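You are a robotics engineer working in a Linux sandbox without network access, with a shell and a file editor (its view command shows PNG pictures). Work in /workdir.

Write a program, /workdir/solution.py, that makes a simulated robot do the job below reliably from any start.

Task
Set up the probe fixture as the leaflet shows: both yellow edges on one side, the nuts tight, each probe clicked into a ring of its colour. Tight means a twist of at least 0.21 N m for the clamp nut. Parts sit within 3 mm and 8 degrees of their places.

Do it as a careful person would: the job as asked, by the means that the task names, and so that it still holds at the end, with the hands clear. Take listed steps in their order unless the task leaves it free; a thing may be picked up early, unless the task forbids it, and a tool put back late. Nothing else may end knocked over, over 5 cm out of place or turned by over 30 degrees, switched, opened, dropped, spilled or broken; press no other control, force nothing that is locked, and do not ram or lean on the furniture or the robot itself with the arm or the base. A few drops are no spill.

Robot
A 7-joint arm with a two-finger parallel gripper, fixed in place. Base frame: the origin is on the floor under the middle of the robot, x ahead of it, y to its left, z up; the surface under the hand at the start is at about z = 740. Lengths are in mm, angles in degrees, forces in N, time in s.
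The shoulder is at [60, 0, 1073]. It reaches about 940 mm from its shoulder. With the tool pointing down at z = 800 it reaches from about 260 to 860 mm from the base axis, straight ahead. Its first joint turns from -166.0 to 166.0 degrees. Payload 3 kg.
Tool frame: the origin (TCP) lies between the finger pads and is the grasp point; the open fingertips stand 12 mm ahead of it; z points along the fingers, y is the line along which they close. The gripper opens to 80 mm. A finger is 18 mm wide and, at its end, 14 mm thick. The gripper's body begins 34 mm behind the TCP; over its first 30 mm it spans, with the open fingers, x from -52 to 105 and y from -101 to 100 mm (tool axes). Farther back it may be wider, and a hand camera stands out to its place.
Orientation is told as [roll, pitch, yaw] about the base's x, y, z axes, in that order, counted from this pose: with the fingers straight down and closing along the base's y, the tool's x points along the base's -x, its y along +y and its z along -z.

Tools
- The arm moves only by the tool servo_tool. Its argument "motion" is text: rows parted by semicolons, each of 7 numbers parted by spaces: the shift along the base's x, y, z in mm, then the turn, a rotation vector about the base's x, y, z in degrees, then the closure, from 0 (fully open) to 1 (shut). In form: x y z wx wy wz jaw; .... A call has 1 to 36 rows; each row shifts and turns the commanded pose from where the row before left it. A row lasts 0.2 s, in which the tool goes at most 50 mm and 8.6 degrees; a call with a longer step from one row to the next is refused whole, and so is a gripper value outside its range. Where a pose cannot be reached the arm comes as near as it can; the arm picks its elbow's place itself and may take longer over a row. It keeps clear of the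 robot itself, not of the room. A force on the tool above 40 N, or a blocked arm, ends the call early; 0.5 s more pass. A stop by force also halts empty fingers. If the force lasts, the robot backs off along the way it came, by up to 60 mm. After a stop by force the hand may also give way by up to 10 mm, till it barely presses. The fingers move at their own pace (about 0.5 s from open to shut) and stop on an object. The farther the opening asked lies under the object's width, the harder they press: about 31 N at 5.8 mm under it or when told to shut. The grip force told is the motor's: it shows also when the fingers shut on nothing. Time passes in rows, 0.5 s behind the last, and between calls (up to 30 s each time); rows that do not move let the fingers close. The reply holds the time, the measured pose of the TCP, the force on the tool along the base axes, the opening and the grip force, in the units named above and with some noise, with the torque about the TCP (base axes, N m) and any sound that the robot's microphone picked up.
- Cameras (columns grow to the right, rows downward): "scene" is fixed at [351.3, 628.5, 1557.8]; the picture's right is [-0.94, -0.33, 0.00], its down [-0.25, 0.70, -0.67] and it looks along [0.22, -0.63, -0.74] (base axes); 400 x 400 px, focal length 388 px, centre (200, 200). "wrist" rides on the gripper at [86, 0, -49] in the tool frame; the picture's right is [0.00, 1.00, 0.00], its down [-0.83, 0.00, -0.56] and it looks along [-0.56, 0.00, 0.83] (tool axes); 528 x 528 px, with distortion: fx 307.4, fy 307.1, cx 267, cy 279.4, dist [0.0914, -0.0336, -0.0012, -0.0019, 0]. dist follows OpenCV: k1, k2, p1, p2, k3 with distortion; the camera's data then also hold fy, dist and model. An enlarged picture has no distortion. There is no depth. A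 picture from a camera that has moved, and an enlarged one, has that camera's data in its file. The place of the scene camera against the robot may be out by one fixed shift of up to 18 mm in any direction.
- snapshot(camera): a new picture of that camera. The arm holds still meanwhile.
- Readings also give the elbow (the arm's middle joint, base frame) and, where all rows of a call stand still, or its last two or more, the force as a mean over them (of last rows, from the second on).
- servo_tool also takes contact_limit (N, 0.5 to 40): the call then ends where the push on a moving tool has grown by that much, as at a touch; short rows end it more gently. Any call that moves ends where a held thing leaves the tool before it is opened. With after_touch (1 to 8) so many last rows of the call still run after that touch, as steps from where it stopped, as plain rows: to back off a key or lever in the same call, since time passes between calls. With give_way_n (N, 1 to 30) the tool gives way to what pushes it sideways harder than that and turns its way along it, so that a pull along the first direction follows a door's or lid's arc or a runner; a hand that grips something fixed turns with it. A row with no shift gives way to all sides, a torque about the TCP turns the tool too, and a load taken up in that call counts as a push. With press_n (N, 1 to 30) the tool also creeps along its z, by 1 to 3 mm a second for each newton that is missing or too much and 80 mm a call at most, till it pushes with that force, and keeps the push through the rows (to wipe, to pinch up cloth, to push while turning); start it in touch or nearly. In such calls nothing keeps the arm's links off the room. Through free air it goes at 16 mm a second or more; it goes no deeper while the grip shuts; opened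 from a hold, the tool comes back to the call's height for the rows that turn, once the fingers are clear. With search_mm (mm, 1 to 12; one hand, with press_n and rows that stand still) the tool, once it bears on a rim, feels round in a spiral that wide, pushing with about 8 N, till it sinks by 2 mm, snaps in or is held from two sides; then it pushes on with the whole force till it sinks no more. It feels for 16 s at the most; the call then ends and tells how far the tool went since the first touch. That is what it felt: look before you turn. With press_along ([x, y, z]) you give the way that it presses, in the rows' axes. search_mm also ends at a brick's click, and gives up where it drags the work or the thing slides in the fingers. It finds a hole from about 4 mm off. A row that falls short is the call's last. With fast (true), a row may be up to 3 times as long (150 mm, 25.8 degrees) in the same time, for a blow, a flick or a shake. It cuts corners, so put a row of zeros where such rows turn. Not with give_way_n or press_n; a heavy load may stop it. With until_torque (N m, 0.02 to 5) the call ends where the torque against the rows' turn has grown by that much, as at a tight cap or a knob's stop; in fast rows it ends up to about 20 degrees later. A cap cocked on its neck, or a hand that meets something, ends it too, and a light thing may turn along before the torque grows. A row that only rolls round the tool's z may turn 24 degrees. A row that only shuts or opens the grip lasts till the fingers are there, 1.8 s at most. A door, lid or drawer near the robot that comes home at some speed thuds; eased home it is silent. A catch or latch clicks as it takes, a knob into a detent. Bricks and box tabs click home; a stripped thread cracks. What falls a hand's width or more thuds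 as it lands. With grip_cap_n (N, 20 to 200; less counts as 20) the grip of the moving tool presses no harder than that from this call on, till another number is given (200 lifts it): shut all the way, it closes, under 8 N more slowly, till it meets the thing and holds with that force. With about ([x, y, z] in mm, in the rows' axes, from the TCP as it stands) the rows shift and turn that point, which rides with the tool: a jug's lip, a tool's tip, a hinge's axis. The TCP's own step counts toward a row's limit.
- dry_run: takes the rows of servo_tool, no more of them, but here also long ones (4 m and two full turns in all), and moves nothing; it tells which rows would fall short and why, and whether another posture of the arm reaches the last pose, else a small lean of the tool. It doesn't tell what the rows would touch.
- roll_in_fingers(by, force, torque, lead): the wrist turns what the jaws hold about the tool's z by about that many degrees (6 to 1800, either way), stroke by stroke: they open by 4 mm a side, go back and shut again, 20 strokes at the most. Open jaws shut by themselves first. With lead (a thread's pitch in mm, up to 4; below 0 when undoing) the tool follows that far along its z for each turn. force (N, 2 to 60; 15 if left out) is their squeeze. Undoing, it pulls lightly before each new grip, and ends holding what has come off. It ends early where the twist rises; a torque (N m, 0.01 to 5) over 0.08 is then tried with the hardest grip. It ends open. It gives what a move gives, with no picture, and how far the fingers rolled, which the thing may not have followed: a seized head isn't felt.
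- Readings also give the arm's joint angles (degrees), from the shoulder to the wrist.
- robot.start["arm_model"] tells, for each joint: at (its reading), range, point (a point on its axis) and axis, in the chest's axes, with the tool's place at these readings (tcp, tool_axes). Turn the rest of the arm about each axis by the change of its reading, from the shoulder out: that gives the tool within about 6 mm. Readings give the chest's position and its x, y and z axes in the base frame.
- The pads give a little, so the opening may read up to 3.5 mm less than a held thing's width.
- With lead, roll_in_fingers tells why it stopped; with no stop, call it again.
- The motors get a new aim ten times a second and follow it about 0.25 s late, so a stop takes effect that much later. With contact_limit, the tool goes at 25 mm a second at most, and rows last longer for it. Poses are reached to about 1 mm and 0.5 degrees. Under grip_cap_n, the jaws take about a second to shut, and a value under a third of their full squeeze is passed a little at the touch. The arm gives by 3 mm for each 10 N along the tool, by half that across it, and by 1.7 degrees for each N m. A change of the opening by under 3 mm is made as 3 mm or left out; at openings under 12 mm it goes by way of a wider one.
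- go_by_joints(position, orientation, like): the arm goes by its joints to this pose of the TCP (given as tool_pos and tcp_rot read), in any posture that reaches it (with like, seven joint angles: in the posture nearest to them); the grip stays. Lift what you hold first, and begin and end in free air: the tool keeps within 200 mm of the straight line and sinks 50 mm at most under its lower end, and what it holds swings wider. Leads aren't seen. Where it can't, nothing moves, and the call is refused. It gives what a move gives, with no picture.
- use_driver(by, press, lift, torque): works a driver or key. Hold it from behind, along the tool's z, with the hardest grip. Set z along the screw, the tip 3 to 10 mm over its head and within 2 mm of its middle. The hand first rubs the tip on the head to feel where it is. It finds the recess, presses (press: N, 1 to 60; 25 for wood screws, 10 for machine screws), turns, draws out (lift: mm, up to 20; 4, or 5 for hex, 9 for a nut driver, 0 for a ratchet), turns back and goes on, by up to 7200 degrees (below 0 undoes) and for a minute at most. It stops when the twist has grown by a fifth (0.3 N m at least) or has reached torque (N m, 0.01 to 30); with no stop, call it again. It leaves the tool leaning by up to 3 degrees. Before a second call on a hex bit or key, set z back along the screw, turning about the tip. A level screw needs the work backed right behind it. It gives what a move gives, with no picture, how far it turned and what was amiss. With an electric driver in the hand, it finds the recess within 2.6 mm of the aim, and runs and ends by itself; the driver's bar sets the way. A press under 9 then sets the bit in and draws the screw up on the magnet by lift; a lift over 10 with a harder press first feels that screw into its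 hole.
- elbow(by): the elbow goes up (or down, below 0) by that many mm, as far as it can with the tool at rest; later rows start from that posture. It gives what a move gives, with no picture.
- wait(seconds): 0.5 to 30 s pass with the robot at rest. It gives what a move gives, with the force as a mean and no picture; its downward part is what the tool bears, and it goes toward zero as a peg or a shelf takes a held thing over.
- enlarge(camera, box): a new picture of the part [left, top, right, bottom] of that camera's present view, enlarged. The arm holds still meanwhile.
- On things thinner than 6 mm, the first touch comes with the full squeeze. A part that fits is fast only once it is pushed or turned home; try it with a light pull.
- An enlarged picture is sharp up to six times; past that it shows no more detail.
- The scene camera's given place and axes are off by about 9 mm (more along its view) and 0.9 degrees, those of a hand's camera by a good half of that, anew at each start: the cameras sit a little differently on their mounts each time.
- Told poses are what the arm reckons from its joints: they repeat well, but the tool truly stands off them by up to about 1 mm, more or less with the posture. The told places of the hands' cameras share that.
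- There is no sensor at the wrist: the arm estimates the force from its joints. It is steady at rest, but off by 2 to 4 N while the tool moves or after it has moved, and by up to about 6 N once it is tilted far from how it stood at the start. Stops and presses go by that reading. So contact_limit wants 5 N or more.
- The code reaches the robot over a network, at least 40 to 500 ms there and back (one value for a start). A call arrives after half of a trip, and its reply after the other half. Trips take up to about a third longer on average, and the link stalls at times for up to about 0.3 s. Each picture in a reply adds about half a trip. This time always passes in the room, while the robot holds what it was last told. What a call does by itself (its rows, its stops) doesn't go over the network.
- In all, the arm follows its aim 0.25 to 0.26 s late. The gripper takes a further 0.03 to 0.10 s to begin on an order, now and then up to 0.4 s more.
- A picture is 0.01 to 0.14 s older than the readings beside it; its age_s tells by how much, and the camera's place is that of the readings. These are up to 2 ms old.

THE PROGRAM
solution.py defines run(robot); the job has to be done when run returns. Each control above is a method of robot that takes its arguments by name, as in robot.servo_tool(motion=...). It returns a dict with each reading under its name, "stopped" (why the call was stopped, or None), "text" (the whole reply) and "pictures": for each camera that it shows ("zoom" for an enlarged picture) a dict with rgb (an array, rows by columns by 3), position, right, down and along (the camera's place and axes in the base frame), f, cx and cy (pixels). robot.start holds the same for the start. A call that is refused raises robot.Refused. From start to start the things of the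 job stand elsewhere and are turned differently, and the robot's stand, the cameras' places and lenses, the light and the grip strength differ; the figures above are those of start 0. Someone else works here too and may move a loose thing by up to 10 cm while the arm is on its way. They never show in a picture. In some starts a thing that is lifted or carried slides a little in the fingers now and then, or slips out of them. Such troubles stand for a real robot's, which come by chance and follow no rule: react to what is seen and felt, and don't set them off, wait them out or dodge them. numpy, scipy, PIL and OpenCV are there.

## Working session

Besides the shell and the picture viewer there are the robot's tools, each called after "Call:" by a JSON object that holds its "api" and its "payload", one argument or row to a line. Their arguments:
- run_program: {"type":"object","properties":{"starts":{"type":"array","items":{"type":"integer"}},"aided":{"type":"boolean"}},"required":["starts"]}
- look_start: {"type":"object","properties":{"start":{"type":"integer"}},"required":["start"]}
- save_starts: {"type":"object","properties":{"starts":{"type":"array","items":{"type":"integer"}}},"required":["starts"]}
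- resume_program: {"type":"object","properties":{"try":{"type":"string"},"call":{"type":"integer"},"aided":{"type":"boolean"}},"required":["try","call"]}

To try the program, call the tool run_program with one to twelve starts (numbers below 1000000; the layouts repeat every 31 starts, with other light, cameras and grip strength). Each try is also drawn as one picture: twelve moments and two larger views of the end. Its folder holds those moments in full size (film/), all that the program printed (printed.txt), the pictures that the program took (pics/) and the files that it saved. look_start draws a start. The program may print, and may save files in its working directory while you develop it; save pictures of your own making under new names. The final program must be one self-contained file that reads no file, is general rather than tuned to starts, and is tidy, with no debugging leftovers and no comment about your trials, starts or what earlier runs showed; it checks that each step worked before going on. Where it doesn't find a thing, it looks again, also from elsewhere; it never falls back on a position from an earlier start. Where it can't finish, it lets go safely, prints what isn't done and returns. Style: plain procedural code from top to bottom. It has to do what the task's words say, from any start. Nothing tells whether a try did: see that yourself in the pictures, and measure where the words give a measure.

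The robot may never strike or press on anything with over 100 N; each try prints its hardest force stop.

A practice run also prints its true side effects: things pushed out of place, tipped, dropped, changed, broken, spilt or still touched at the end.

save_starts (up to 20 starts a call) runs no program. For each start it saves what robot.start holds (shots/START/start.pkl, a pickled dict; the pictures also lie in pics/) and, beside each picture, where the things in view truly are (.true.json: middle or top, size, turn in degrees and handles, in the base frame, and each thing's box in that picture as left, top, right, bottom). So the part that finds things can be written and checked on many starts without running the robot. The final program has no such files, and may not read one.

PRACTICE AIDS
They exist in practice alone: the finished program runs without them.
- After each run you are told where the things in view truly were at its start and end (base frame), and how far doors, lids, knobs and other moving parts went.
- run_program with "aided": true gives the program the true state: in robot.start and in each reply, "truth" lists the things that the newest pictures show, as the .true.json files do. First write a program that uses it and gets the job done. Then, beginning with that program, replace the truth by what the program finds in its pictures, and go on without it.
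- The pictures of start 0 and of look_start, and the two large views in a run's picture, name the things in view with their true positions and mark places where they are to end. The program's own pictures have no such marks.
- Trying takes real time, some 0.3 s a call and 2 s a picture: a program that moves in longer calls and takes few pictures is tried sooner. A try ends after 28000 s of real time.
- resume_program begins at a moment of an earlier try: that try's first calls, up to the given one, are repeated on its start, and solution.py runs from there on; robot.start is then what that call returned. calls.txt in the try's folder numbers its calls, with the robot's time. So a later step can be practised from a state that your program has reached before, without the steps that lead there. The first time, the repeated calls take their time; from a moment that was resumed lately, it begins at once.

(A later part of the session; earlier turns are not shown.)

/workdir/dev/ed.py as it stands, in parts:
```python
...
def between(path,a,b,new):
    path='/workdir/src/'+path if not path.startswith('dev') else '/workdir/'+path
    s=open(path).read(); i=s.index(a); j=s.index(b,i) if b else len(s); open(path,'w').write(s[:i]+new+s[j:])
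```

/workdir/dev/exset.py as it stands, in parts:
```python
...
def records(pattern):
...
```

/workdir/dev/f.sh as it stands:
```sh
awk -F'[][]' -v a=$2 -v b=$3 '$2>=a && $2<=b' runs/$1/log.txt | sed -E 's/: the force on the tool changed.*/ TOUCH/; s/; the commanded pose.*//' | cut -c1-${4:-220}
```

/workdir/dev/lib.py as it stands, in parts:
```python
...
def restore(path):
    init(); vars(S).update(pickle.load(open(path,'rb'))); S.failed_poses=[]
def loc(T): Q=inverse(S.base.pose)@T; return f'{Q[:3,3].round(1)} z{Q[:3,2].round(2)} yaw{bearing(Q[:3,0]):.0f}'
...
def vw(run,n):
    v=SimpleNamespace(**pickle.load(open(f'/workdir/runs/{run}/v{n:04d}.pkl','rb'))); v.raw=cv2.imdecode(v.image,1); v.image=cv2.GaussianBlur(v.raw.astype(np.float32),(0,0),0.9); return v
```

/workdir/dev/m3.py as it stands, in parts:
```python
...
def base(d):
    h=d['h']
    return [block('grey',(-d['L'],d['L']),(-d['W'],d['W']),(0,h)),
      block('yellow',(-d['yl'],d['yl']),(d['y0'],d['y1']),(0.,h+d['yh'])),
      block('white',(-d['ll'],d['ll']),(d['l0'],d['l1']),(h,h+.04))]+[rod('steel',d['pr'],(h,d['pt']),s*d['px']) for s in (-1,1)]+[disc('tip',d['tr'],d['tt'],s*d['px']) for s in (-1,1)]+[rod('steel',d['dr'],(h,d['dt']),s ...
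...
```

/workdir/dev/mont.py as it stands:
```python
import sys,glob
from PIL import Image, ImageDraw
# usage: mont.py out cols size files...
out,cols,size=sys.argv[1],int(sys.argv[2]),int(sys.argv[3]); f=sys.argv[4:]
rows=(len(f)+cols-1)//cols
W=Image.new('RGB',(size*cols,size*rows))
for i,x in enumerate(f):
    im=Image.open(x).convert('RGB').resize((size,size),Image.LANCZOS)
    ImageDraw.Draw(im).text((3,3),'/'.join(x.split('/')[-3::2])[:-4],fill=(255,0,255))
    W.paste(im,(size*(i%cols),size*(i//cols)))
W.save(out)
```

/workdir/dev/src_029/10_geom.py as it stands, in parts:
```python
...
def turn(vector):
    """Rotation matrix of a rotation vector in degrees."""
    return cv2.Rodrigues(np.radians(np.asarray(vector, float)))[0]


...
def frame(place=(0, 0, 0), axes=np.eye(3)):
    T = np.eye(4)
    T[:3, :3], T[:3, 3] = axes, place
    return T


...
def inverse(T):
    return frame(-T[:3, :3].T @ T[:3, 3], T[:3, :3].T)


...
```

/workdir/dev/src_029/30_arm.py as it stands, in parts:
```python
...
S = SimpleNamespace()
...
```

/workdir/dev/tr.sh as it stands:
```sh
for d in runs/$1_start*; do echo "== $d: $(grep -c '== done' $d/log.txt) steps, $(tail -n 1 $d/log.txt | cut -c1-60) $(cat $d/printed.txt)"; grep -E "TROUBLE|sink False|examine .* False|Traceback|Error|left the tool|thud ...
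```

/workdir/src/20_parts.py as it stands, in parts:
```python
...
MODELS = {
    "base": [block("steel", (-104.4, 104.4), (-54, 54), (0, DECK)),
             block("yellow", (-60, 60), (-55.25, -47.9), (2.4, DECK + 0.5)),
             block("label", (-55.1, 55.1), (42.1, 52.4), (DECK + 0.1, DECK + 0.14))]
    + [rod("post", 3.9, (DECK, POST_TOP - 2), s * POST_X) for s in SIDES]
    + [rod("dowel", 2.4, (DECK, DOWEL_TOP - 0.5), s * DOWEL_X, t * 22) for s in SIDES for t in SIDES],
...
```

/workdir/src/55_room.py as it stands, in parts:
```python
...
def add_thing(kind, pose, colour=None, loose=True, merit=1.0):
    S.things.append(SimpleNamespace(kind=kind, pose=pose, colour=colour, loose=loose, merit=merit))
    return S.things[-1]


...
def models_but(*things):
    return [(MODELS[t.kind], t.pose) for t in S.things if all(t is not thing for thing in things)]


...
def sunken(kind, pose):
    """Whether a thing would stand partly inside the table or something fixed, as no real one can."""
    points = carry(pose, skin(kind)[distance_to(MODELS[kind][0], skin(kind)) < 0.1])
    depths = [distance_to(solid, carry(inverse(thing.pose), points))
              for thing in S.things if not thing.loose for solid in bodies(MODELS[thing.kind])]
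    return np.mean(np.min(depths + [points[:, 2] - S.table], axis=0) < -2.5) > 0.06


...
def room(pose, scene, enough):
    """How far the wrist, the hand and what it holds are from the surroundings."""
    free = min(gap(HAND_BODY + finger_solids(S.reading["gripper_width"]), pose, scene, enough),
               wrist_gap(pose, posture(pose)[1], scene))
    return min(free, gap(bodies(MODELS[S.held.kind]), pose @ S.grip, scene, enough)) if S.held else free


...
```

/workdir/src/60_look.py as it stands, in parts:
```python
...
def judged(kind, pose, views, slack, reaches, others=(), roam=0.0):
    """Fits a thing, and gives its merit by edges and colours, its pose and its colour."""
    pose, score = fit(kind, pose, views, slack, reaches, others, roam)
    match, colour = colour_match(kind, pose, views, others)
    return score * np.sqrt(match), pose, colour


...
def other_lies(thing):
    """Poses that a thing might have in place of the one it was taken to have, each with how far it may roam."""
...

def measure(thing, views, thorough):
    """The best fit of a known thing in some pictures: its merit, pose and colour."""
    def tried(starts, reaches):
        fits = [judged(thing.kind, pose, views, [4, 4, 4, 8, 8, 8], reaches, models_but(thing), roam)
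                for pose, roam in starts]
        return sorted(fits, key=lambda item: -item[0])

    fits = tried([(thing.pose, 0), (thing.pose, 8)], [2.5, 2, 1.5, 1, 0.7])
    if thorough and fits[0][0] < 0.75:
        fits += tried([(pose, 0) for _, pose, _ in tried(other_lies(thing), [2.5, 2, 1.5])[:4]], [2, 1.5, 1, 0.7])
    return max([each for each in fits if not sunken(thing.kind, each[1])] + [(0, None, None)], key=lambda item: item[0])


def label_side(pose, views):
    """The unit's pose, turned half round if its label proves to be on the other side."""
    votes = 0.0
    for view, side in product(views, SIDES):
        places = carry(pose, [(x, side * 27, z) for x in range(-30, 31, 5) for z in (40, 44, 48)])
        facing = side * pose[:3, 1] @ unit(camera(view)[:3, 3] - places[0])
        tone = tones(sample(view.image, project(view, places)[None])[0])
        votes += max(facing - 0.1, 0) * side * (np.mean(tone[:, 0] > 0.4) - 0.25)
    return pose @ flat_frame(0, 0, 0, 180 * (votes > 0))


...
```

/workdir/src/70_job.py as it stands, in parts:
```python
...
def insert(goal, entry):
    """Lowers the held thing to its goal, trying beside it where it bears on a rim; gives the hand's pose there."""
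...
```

```bash
cd /workdir; bash dev/tr.sh 032 | cut -c1-170; bash dev/f.sh 032_start24 0 130 170
```

```text
== runs/032_start1: 17 steps, [862] memory 561 
[196] TROUBLE in confirm the tube does not sit in its place
[225]    servo_tool {} z 878.2 F [-0.3, 1.5, 0.4] w 0.0 stopped in row 10: the held thing left the tool
[225] TROUBLE in travel the arm did not get to its pose
[279] TROUBLE in pick the nut is no longer where it was
[289] examine nut None False 0.93 [325.3 177.2   8.5]
[440]    servo_tool {} z 906.1 F [3.1, 1.7, 1.0] w 0.0 stopped in row 4: the held thing left the tool
[440] TROUBLE in travel the arm did not get to its pose
[478]  sink False left 5.1 off [0.06 0.79]
[488]  sink False left 9.7 off [ 0.36 -0.12]
[491]  sink False left 9.9 off [0.06 0.28]
[650]  sink False left 8.4 off [-0.56 -0.  ]
[659]  sink False left 8.8 off [-0.32 -0.48]
[664]  sink False left 8.8 off [-0.62  0.32]
[670]  sink False left 8.8 off [-0.17  0.22]
[840] TROUBLE in confirm the probe does not sit in its place
== runs/032_start11: 17 steps, [923] memory 561 
[336]    servo_tool {} z 900.2 F [1.4, -0.8, -1.0] w 0.0 heard: thud | stopped in row 29: the held thing left the tool
[336] TROUBLE in travel the arm did not get to its pose
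[392]  sink False left 6.6 off [0.42 0.02]
[402]  sink False left 6.4 off [ 0.67 -0.14]
[408]  sink False left 6.5 off [0.17 0.06]
[413]  sink False left 6.1 off [0.12 0.17]
[417]  sink False left 6.2 off [0.22 0.07]
[421]  sink False left 6.0 off [ 0.17 -0.24]
[427]  sink False left 6.2 off [-0.08 -0.14]
[431]  sink False left 6.1 off [ 0.12 -0.04]
[441]  sink False left 6.0 off [-0.3   0.17]
[444]  sink False left 6.1 off [0.3  0.07]
[450]  sink False left 6.0 off [-0.05 -0.06]
[453]  sink False left 6.1 off [0.35 0.04]
[459]  sink False left 6.0 off [-0.4  -0.13]
[463]  sink False left 5.9 off [0.05 0.11]
[467]  sink False left 5.9 off [0.25 0.01]
[468] TROUBLE in insert the probe does not go in
[703]  sink False left 5.7 off [-0.8  -0.48]
[711]  sink False left 8.8 off [-0.64 -0.38]
[717]  sink False left 8.6 off [-0.14 -0.88]
[721]  sink False left 8.7 off [ 0.01 -0.28]
[726]  sink False left 8.6 off [ 0.31 -0.28]
[731]  sink False left 8.6 off [ 0.26 -0.18]
[734]  sink False left 10.6 off [-0.29 -0.09]
[740]  sink False left 10.6 off [-0.09 -0.59]
== runs/032_start16: 17 steps, [812] memory 561 
[106]    servo_tool {} z 858.9 F [-0.1, 1.4, -0.7] w 0.0 heard: thud | stopped in row 5: the held thing left the tool
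[106] TROUBLE in travel the arm did not get to its pose
[139]    servo_tool {} z 900.1 F [0.1, 1.5, -0.3] w 0.0 heard: thud | stopped in row 5: the held thing left the tool
[139] TROUBLE in travel the arm did not get to its pose
[295]  sink False left 24.6 off [ 0.24 -0.37]
== runs/032_start24: 17 steps, [784] memory 561 
[35]    servo_tool {} z 879.5 F [-0.8, -0.6, -0.6] w 0.0 heard: thud | stopped in row 30: the held thing left the tool
[35] TROUBLE in travel the arm did not get to its pose
[381] TROUBLE in fetch the hand cannot get at the probe
[539] TROUBLE in pick the fingers met something beside the probe
== runs/032_start7: 17 steps, [769] memory 561 
[153] examine tube None False 0.56 [95.4 55.1 20.9]
[484] TROUBLE in pick the fingers met something beside the probe
[505] TROUBLE in pick the fingers met something beside the probe
== runs/032_start9: 8 steps, [552] memory 561 Not done: nuts, grey probe, black probe, brown probe, grey probe, black probe, brown probe, blue probe, red probe; the hand 
[202]    servo_tool {} z 792.7 F [1.1, -3.5, 0.8] w 0.0 stopped in row 3: the held thing left the tool
[202] TROUBLE in pick the fingers did not keep the nut
[224] TROUBLE in fetch the hand cannot get at the nut
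[293] TROUBLE in fetch the hand cannot get at the nut
[317] TROUBLE in fetch the hand cannot get at the nut
[342] TROUBLE in fetch the hand cannot get at the nut
[352] TROUBLE in fetch the hand cannot get at the nut
[434] TROUBLE in locate no nut is to be seen
[444] TROUBLE in fetch the hand cannot get at the nut
[527] TROUBLE in locate no nut is to be seen
[551] TROUBLE in fetch the hand cannot get at the nut
[15] calibrate [618.7 -23.7 739.3] -89.79 [ 5.3 -1.4 -2.1]
[15] leaflet [  0.5 210.    5.6] z[ 0.03 -0.87  0.5 ] yaw2.0
[18] survey [315.  40.   0.] nut:82 nut:77 brown:89 red:81 grey:79 black:73 brown:73 grey:72 blue:66 black:64
[21] survey [-315.   40.    0.] nut:82 nut:77 brown:89 red:81 grey:79 black:73 brown:73 grey:72 blue:66 black:64 unit:82 jaw:85 tube:87 tube:83 jaw:68 plate:67
[21] == done bearings
[27]  board [ 0.6 -1.   0. ] 0.85
[27] examine jaw None True 0.77 [-311.1  -49.5    8.1] z[0.01 0.   1.  ] yaw2.4
[27] pick jaw cost 3.97 w 20 spare 9 hand [-310.3  -65.7   26.1] z[-0.02  0.38 -0.92] yaw92.2 ->  [  92.5 -145.8   18. ] z[-0.33  0.19 -0.92] yaw149.8
[30]  fit confirm jaw 0.94 d [ 0.22 -0.01  0.01] w [0. 0. 0.]
[30]  fit confirm jaw 0.94 d [ 0.22 -0.01  0.01] w [ 0.  0. -0.]
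[30]  settle [ 0.16  0.28 -0.28] [ 0.06  0.06 -0.1 ]
[31]    servo_tool {'contact_limit': 8} z 765.5 F [-0.7, -1.4, 0.4] w 32.2 
[33]  picked w 19.4 F [0.0, -0.2, -0.8] 38.4
[35]    servo_tool {} z 879.5 F [-0.8, -0.6, -0.6] w 0.0 heard: thud | stopped in row 30: the held thing left the tool
[35] TROUBLE in travel the arm did not get to its pose hand [ -57.  -115.4  140. ] z[-0.22  0.26 -0.94] yaw-100.4 [13.8, 2.4, -5.4, 152.8, 55.2, 13.1, -35.9]
[41] survey [ -64. -123.    0.] 160 jaw nut:82 nut:77 brown:89 red:81 grey:79 black:73 brown:73 grey:72 blue:66 black:64 unit:82 tube:87 tube:83 jaw:68 plate:67 jaw:68
[47]  board [0.2 0.7 0. ] 0.7
[47] examine jaw None True 0.68 [-174.5  -66.4   15.5] z[-0.69 -0.72  0.13] yaw178.0
[51]  fit follow_fixture base 0.77 d [ 0.02  0.49 -0.12] w [0. 0. 0.]
[57]  board [-0.8  1.   0. ] 0.73
[57] examine jaw None True 0.64 [-173.7  -66.8   15.5] z[-0.68 -0.72  0.14] yaw-179.1
[57] pick jaw cost 10.47 w 20 spare 9 hand [-159.   -94.    20.1] z[-0.45  0.26 -0.85] yaw131.7 ->  [  55.2 -120.6   31. ] z[ 0.33 -0.19 -0.92] yaw-30.2
[60]  fit confirm jaw 0.76 d [ 0.08 -0.8  -0.  ] w [-0.  0.  0.]
[60]  fit confirm jaw 0.77 d [-1.07 -2.   -0.01] w [-0.   0.  -0.1]
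[61]  settle [-0.04 -0.08  0.02] [-0.02 -0.18 -0.13]
[62]    servo_tool {'contact_limit': 8} z 760.4 F [-1.6, -1.0, 0.2] w 33.0 
[64]  picked w 19.6 F [-0.8, -0.7, 0.0] 37.7
[68]  fit measure_grip jaw 0.76 d [-0.46 -0.02  0.64] w [-0.  -0.2 -0. ]
[68]  fit measure_grip jaw 0.64 d [ 0.66 -0.04 -1.56] w [-0.   0.5 -0. ]
[68]  fit measure_grip jaw 0.95 d [-5.03 -0.04 -0.28] w [-0.  -0.9 -0. ]
[69]    servo_tool {'contact_limit': 8} z 771.7 F [0.9, 0.7, -0.3] w 19.6 
[77] examine jaw None True 0.59 [  76.3 -145.7   10.4] z[ 0.53  0.85 -0.  ] yaw-34.7
[77] pick jaw cost 8.38 w 73.6 spare 9 hand [  85.  -131.6   17.7] z[-0.25 -0.43 -0.86] yaw57.1 ->  [  90.2 -135.    28.6] z[-0.87  0.   -0.5 ] yaw179.8
[80]  fit confirm jaw 0.39 d [ 0.48  0.41 -0.08] w [ 0. -0.  2.]
[80]  fit confirm jaw 0.58 d [-2.18 -3.71 -0.09] w [ 0.1 -0.   1.9]
[81]  settle [ 0.14 -0.35 -0.18] [ 0.03  0.   -0.17]
[82]    servo_tool {'contact_limit': 8} z 756.6 F [-0.1, 0.5, -0.5] w 79.8 
[84]  picked w 74.0 F [-1.2, -0.1, -0.5] 38.0
[88]  fit measure_grip jaw 0.58 d [ 0.02 -0.06  0.03] w [ 0.8 -0.2 -0.1]
[88]  fit measure_grip jaw 0.56 d [ 1.97 -0.04 -0.87] w [ 0.7  0.3 -0.1]
[88]  fit measure_grip jaw 0.58 d [ 0.02 -0.06  0.03] w [ 0.8 -0.2 -0.1]
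[88]  fit measure_grip jaw 0.61 d [-0.41 -0.06  0.64] w [ 0.7 -0.3 -0.1]
[88]  fit measure_grip jaw 0.64 d [ 1.05 -0.06  0.22] w [ 0.9  5.2 -0.1]
[88]  fit measure_grip jaw 0.45 d [ 0.09 -0.03  0.89] w [ 0.7 -1.1 -0.1]
[88]  fit measure_grip jaw 0.38 d [ 2.44 -0.03 -0.83] w [ 0.3  4.2 -0.1]
[88]  fit measure_grip jaw 0.32 d [ 1.5  -0.01  0.6 ] w [ 0.5 -4.7 -0.1]
[88]  fit measure_grip jaw 0.38 d [ 2.49  0.   -0.77] w [ 0.3  0.3 -0.1]
[88]  fit measure_grip jaw 0.65 d [ 3.61 -0.03 -1.06] w [ 0.8  1.3 -0.2]
[88]  fit measure_grip jaw 0.42 d [ 2.99 -0.01 -0.64] w [ 0.5  2.7 -0.1]
[88]  fit measure_grip jaw 0.66 d [ 2.04 -0.04 -1.16] w [ 0.9 -8.4 -0.1]
[88]  fit measure_grip jaw 0.43 d [ 1.88 -0.04  1.88] w [ 0.8  1.  -0.2]
[88]  fit measure_grip jaw 0.34 d [ 1.65 -0.04  1.03] w [ 0.8 -3.9 -0.1]
[88]  fit measure_grip jaw 0.33 d [-0.01 -0.02  0.28] w [ 0.6 -0.5 -0.1]
[88]  fit measure_grip jaw 0.34 d [ 1.5  -0.03  3.05] w [ 0.7  3.  -0.1]
[89]    servo_tool {'contact_limit': 8} z 771.8 F [-2.4, -2.0, -1.8] w 74.0 
[97] examine jaw None True 0.51 [  90.  -136.7   -0.1] z[0. 0. 1.] yaw-170.5
[97] pick jaw cost 1.58 w 73.6 spare 9 hand [  85.8 -137.3   17.9] z[ 0.38  0.06 -0.93] yaw9.5 ->  [-50.3  -0.   32. ] z[-0.38  0.   -0.92] yaw-180.0
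[100]  fit confirm jaw 0.65 d [-0.03 -0.03 -0.02] w [0.1 0.  0.1]
[100]  fit confirm jaw 0.65 d [-0.03 -0.03 -0.02] w [0.1 0.  0.1]
[100]  settle [-0.11 -0.07 -0.48] [0.   0.05 0.02]
[101]    servo_tool {'contact_limit': 8} z 757.7 F [0.5, -0.2, 0.1] w 80.0 
[103]  picked w 73.7 F [0.4, -0.1, -1.4] 37.7
[107]  fit measure_grip jaw 0.63 d [-0.05 -0.01 -0.21] w [-0.  -0.5  0. ]
[107]  fit measure_grip jaw 0.33 d [-0.84  0.   -1.72] w [-0.   0.1 -0. ]
[107]  fit measure_grip jaw 0.63 d [-0.06 -0.02 -0.2 ] w [-0.  -0.5  0. ]
[107]  fit measure_grip jaw 0.64 d [-1.01 -0.02 -0.52] w [-0.  -7.9  0. ]
[107]  fit measure_grip jaw 0.63 d [ 0.97 -0.01  0.24] w [-0.   7.1  0. ]
[107]  fit measure_grip jaw 0.4 d [-3.4  -0.    0.16] w [-0.   1.8  0. ]
[107]  fit measure_grip jaw 0.31 d [ 0.2  -0.01  0.47] w [ 0. -0. -0.]
[107]  fit measure_grip jaw 0.39 d [-2.13 -0.   -1.53] w [-0.   0.7  0. ]
[107]  fit measure_grip jaw 0.49 d [-1.78 -0.01 -2.49] w [ 0.  -1.7 -0. ]
[107]  fit measure_grip jaw 0.58 d [ 1.37  0.01 -5.85] w [-0.  -0.4  0. ]
[107]  fit measure_grip jaw 0.59 d [ 0.38  0.   -6.18] w [-0.  -7.9  0. ]
[107]  fit measure_grip jaw 0.4 d [-2.23 -0.   -3.58] w [-0.   2.4  0. ]
[107]  fit measure_grip jaw 0.43 d [-2.43  0.01 -5.34] w [-0.   0.3 -0. ]
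[107]  fit measure_grip jaw 0.4 d [-3.48 -0.01 -1.93] w [0.  8.9 0.1]
[107]  fit measure_grip jaw 0.41 d [-1.96  0.01 -6.44] w [ 0.  -2.9 -0. ]
[107]  fit measure_grip jaw 0.34 d [-5.45 -0.02 -5.24] w [ 0.  -4.4  0. ]
[107]  guide base [ 0.19  0.18 -0.05] 0.73
[108]  settle [-0.25 -0.09 -0.21] [-0.12 -0.03 -0.15]
[109]    servo_tool {'contact_limit': 8} z 778.7 F [-1.1, -1.3, 0.0] w 73.7 
[110]    servo_tool {'contact_limit': 8} z 771.7 F [-2.4, -2.2, 5.2] w 73.7 
[110]  sink True left -0.1 off [-0.35 -0.29]
[110]  inserted, left -0.14
[116]  fit follow_fixture base 0.78 d [ 0.06 -0.18  0.08] w [0.  0.  0.1]
[116]  fit confirm jaw 0.65 d [ 0.34  0.23 -0.22] w [ 0.3 -0.1 -0. ]
[116]  fit confirm jaw 0.64 d [ 0.31  0.25 -4.09] w [ 0.2 -0.1 -0. ]
[116]  fit confirm jaw 0.58 d [ 0.08  0.54 -6.59] w [-0.3 -1.   0. ]
[116]  fit confirm jaw 0.19 d [-0.03 -0.73  3.66] w [-1.2  0.1 -0. ]
[116]  confirmed jaw [-54.5   0.   14. ] z[0. 0. 1.] yaw0.0 cpu 220 real 560 t 259.8
[116] == done jaw
[122] examine jaw None True 0.82 [-400.3 -142.    -0.7] z[ 0.01 -0.01  1.  ] yaw-47.3
[122] pick jaw cost 1.82 w 73.6 spare 5.5 hand [-392.8 -150.1   17.3] z[-0.18  0.2  -0.96] yaw132.7 ->  [43.7 -0.  32.1] z[ 0.26  0.   -0.97] yaw0.0
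[125]  fit confirm jaw 0.85 d [-0.13 -0.85  0.04] w [-0.  0. -0.]
[125]  fit confirm jaw 0.85 d [-0.13 -0.85  0.04] w [-0.  0. -0.]
[128]  settle [ 0.38 -0.42 -0.98] [-0.2   0.35 -0.16]
[129]    servo_tool {'contact_limit': 8} z 756.2 F [-1.0, -1.2, -0.3] w 80.0 
```

```bash
cd /workdir; cd runs/032_start24; ls o0[4-9]* o1[01]* | tr '\n' ' '; cd ../..; R=runs/032_start24; python dev/mont.py m.png 4 480 $R/o044_examine.jpg $R/o047_examine.jpg $R/o074_examine.jpg $R/o077_examine.jpg $R/o094_examine.jpg $R/o097_examine.jpg $R/o107_insert.jpg $R/o115_confirm.jpg 2>&1 | tail -1
```

```text
o041_survey.jpg o044_examine.jpg o047_examine.jpg o051_follow_fixture.jpg o054_examine.jpg o057_examine.jpg o060_confirm.jpg o068_measure_grip.jpg o074_examine.jpg o077_examine.jpg o080_confirm.jpg o088_measure_grip.jpg o094_examine.jpg o097_examine.jpg o100_confirm.jpg o107_insert.jpg o107_measure_grip.jpg o115_confirm.jpg o116_follow_fixture.jpg o119_examine.jpg 
```

View /workdir/m.png

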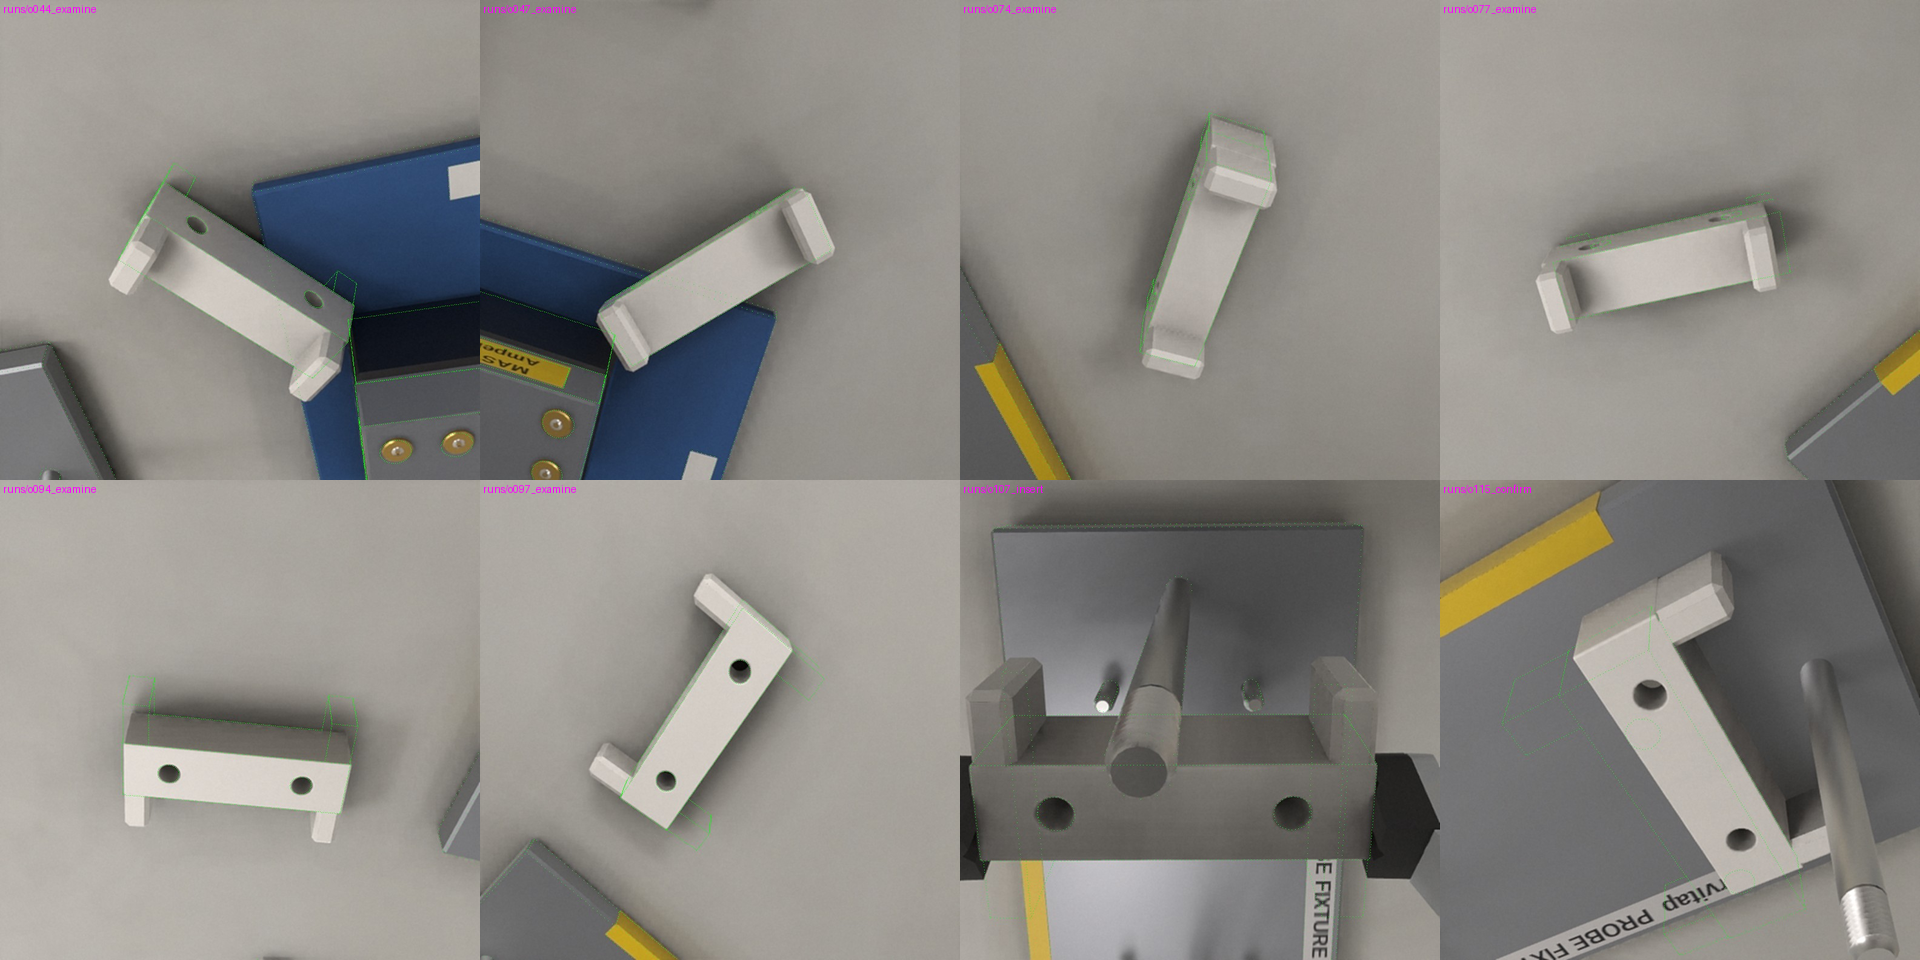

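```bash
cd /workdir; cat > /tmp/e4.py <<'E'
import sys; sys.path.insert(0,'dev'); from ed import *
sub('60_look.py','''def measure(thing, views, thorough):''','''def twins(kind, pose):
    """The other poses in which the bulk of a thing fills the same room."""
    turns = {"jaw": [Y * 90, Y * 180, Y * 270], "plate": [Z * 180]}.get(kind, [])
    bulk = frame(MODELS[kind][0].middle)
    return [pose @ bulk @ frame(axes=turn(by)) @ inverse(bulk) for by in turns]


def measure(thing, views, thorough):''')
between('60_look.py','''    fits = tried([(thing.pose, 0)''','''def label_side''','''    closely = [2.5, 2, 1.5, 1, 0.7]
    fits = tried([(thing.pose, 0), (thing.pose, 8)], closely)
    if thorough and fits[0][0] < 0.75:
        fits += tried([(pose, 0) for _, pose, _ in tried(other_lies(thing), closely[:3])[:4]], closely[1:])
    fits += tried([(pose, 0) for pose in twins(thing.kind, max(fits, key=lambda item: item[0])[1])], closely)
    real = [each for each in fits if not sunken(thing.kind, each[1])]
    return max(real, key=lambda item: item[0], default=(0, None, None))


''')
E
python /tmp/e4.py; cat > dev/t56.py <<'E'
exec(open('/workdir/dev/lib.py').read())
run='032_start24'
import re
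exec(open('dev/exset.py').read().split("def face_tones")[0].split('import re')[1])
for r in records('runs/032_start*'):
    if r.kind not in('jaw','plate') or not r.ok: continue
    restore(f'runs/{r.run}/s{r.state:04d}.pkl'); V=[vw(r.run,k) for k in r.views]
    pose=S.base.pose@r.local
    if r.run==run and r.n<80:
        pose=pose
    S.things=[t for t in S.things if not t.loose]; S.table_colour=S.lights[-1][1]
    t=add_thing(r.kind,pose)
    m=measure(t,V,True)
    tw=[judged(r.kind,p,V,[4,4,4,8,8,8],[2.5,2,1.5,1,.7],models_but(t))[0] for p in twins(r.kind,m[1])]
    print(r.run,r.n,r.kind,r.merit,round(m[0],2),np.round(tw,2),loc(pose),'->',loc(m[1]),(inverse(S.base.pose)@m[1])[:3,0].round(1))
E
python dev/t56.py
```

```text
032_start1 42 jaw 0.81 0.82 [0.66 0.56 0.49] [-382.4  -22.9    8. ] z[-0.    0.01  1.  ] yaw57 -> [-382.4  -22.9    8. ] z[0. 0. 1.] yaw57 [ 0.5  0.8 -0. ]
032_start1 63 jaw 0.77 0.76 [0.71 0.61 0.58] [  83.  -137.1   -0.4] z[ 0.01 -0.    1.  ] yaw120 -> [  83.  -137.1   -0.4] z[0.01 0.   1.  ] yaw120 [-0.5  0.9  0. ]
032_start1 89 jaw 0.79 0.79 [0.58 0.59 0.42] [-291.2 -106.6    7.6] z[-0.   -0.18  0.98] yaw-152 -> [-291.2 -106.6    7.6] z[ 0.   -0.18  0.98] yaw-152 [-0.9 -0.5 -0.1]
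032_start1 216 plate 0.6 0.61 [0.24] [-310.   135.    18.3] z[-0.01 -0.02  1.  ] yaw-1 -> [-310.   135.1   18.3] z[-0.01 -0.02  1.  ] yaw-1 [ 1. -0.  0.]
032_start1 237 plate 0.74 0.74 [0.28] [-173.7   72.2    5.5] z[ 0.07 -0.01  1.  ] yaw11 -> [-173.7   72.2    5.5] z[ 0.07 -0.01  1.  ] yaw11 [ 1.   0.2 -0.1]
032_start1 247 plate 0.73 0.73 [0.28] [-175.3   71.6    6.2] z[0.07 0.   1.  ] yaw12 -> [-174.4   72.7    6.1] z[ 0.07 -0.    1.  ] yaw11 [ 1.   0.2 -0.1]
032_start11 43 jaw 0.85 0.86 [0.56 0.59 0.39] [-399.3  -86.9    7.8] z[ 0.01 -0.    1.  ] yaw-7 -> [-399.2  -86.9    7.8] z[ 0.02 -0.    1.  ] yaw-7 [ 1.  -0.1 -0. ]
032_start11 70 jaw 0.82 0.84 [0.61 0.62 0.49] [-296.5 -115.2    4. ] z[ 0.08 -0.41  0.91] yaw101 -> [-296.6 -115.3    4.1] z[ 0.08 -0.41  0.91] yaw101 [-0.2  0.9  0.4]
032_start11 92 jaw 0.84 0.85 [0.51 0.57 0.39] [ -77.9 -133.7   -0.3] z[0. 0. 1.] yaw-150 -> [ -77.9 -133.7   -0.3] z[ 0. -0.  1.] yaw-150 [-0.9 -0.5 -0. ]
032_start11 200 plate 0.84 0.84 [0.32] [-310.5  134.9   20.3] z[0. 0. 1.] yaw-0 -> [-310.5  134.9   20.3] z[0. 0. 1.] yaw-0 [ 1. -0. -0.]
032_start16 42 jaw 0.87 0.87 [0.72 0.55 0.52] [-311.1 -141.9   -0.3] z[ 0.   -0.01  1.  ] yaw-72 -> [-311.1 -141.9   -0.3] z[ 0.   -0.01  1.  ] yaw-72 [ 0.3 -0.9 -0. ]
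032_start16 71 jaw 0.81 0.81 [0.58 0.55 0.42] [-332.8  -21.2    8.6] z[ 0.   -0.04  1.  ] yaw-90 -> [-332.8  -21.1    8.5] z[-0.   -0.04  1.  ] yaw-90 [-0. -1. -0.]
032_start16 118 jaw 0.81 0.82 [0.57 0.55 0.4 ] [-332.3  -18.7    8.2] z[ 0.   -0.01  1.  ] yaw-91 -> [-332.3  -18.7    8.1] z[-0.   -0.01  1.  ] yaw-91 [-0. -1. -0.]
032_start16 128 jaw 0.87 0.87 [0.61 0.47 0.4 ] [-333.3  -18.8    7.3] z[ 0.   -0.01  1.  ] yaw-91 -> [-332.6  -18.7    7.4] z[ 0.   -0.02  1.  ] yaw-91 [-0. -1. -0.]
032_start16 151 jaw 0.79 0.81 [0.57 0.54 0.4 ] [-337.1  -19.4    8.4] z[ 0.   -0.01  1.  ] yaw-93 -> [-336.5  -19.4    8.3] z[ 0.   -0.01  1.  ] yaw-93 [-0.1 -1.  -0. ]
032_start16 161 jaw 0.75 0.8 [0.6  0.54 0.41] [-337.2  -19.3    8.8] z[ 0.   -0.02  1.  ] yaw-93 -> [-336.7  -19.5    8.9] z[-0.   -0.01  1.  ] yaw-93 [-0.1 -1.  -0. ]
032_start16 277 plate 0.82 0.82 [0.31] [-308.   135.2   20.5] z[ 0.   -0.01  1.  ] yaw0 -> [-308.   135.2   20.5] z[ 0.   -0.01  1.  ] yaw0 [ 1.  0. -0.]
032_start24 27 jaw 0.77 0.76 [0.67 0.61 0.5 ] [-311.1  -49.5    8.1] z[0.01 0.   1.  ] yaw2 -> [-311.1  -49.4    8.1] z[0.01 0.   1.  ] yaw2 [ 1.  0. -0.]
032_start24 47 jaw 0.68 0.8 [0.29 0.68 0.34] [-174.5  -66.4   15.5] z[-0.69 -0.72  0.13] yaw-134 -> [-188.2  -80.7   18. ] z[ 0.69  0.72 -0.13] yaw-2 [ 0.2 -0.   1. ]
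032_start24 57 jaw 0.64 0.7 [0.31 0.63 0.32] [-173.7  -66.8   15.5] z[-0.68 -0.72  0.14] yaw-133 -> [-187.9  -81.1   18.2] z[ 0.68  0.72 -0.14] yaw0 [0.2 0.  1. ]
032_start24 77 jaw 0.59 0.61 [0.26 0.48 0.29] [  76.3 -145.7   10.4] z[0.53 0.85 0.  ] yaw0 -> [  86.4 -128.8   10.4] z[-0.53 -0.85  0.  ] yaw-33 [ 0. -0. -1.]
032_start24 97 jaw 0.51 0.77 [0.5  0.52 0.42] [  90.  -136.7   -0.1] z[0. 0. 1.] yaw-170 -> [  89.5 -136.6   -0.2] z[0. 0. 1.] yaw9 [ 1.   0.2 -0. ]
032_start24 122 jaw 0.82 0.81 [0.53 0.56 0.45] [-400.3 -142.    -0.7] z[ 0.01 -0.01  1.  ] yaw-47 -> [-400.3 -142.    -0.7] z[ 0.01 -0.01  1.  ] yaw-47 [ 0.7 -0.7 -0. ]
032_start24 239 plate 0.76 0.75 [0.29] [-310.2  135.6   20.6] z[0.   0.01 1.  ] yaw0 -> [-310.2  135.6   20.6] z[0.   0.01 1.  ] yaw0 [ 1.  0. -0.]
032_start7 42 jaw 0.83 0.82 [0.73 0.57 0.51] [-270.6 -108.7    6.1] z[ 0.01 -0.19  0.98] yaw-60 -> [-270.6 -108.7    6.1] z[ 0.01 -0.19  0.98] yaw-60 [ 0.5 -0.9 -0.2]
032_start7 71 jaw 0.87 0.88 [0.72 0.54 0.39] [-365.7  -84.8    7.7] z[ 0.01 -0.01  1.  ] yaw-16 -> [-365.7  -84.8    7.7] z[ 0.01 -0.01  1.  ] yaw-16 [ 1.  -0.3 -0. ]
032_start7 186 plate 0.81 0.81 [0.31] [-311.3  132.8   20. ] z[0. 0. 1.] yaw0 -> [-311.3  132.8   20. ] z[ 0. -0.  1.] yaw0 [ 1.  0. -0.]
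032_start9 30 jaw 0.88 0.83 [0.55 0.49 0.4 ] [-381.7  -37.7    7.6] z[0. 0. 1.] yaw177 -> [-381.7  -37.7    7.6] z[ 0. -0.  1.] yaw177 [-1.   0.1  0. ]
032_start9 58 jaw 0.89 0.87 [0.6  0.57 0.51] [-323.4 -104.     7.7] z[ 0.01 -0.18  0.98] yaw-21 -> [-323.4 -104.     7.7] z[ 0.01 -0.18  0.98] yaw-21 [ 0.9 -0.4 -0.1]
032_start9 168 plate 0.84 0.83 [0.32] [-309.3  134.4   21. ] z[0.   0.01 1.  ] yaw0 -> [-309.3  134.3   21. ] z[0.   0.01 1.  ] yaw0 [ 1.  0. -0.]
```

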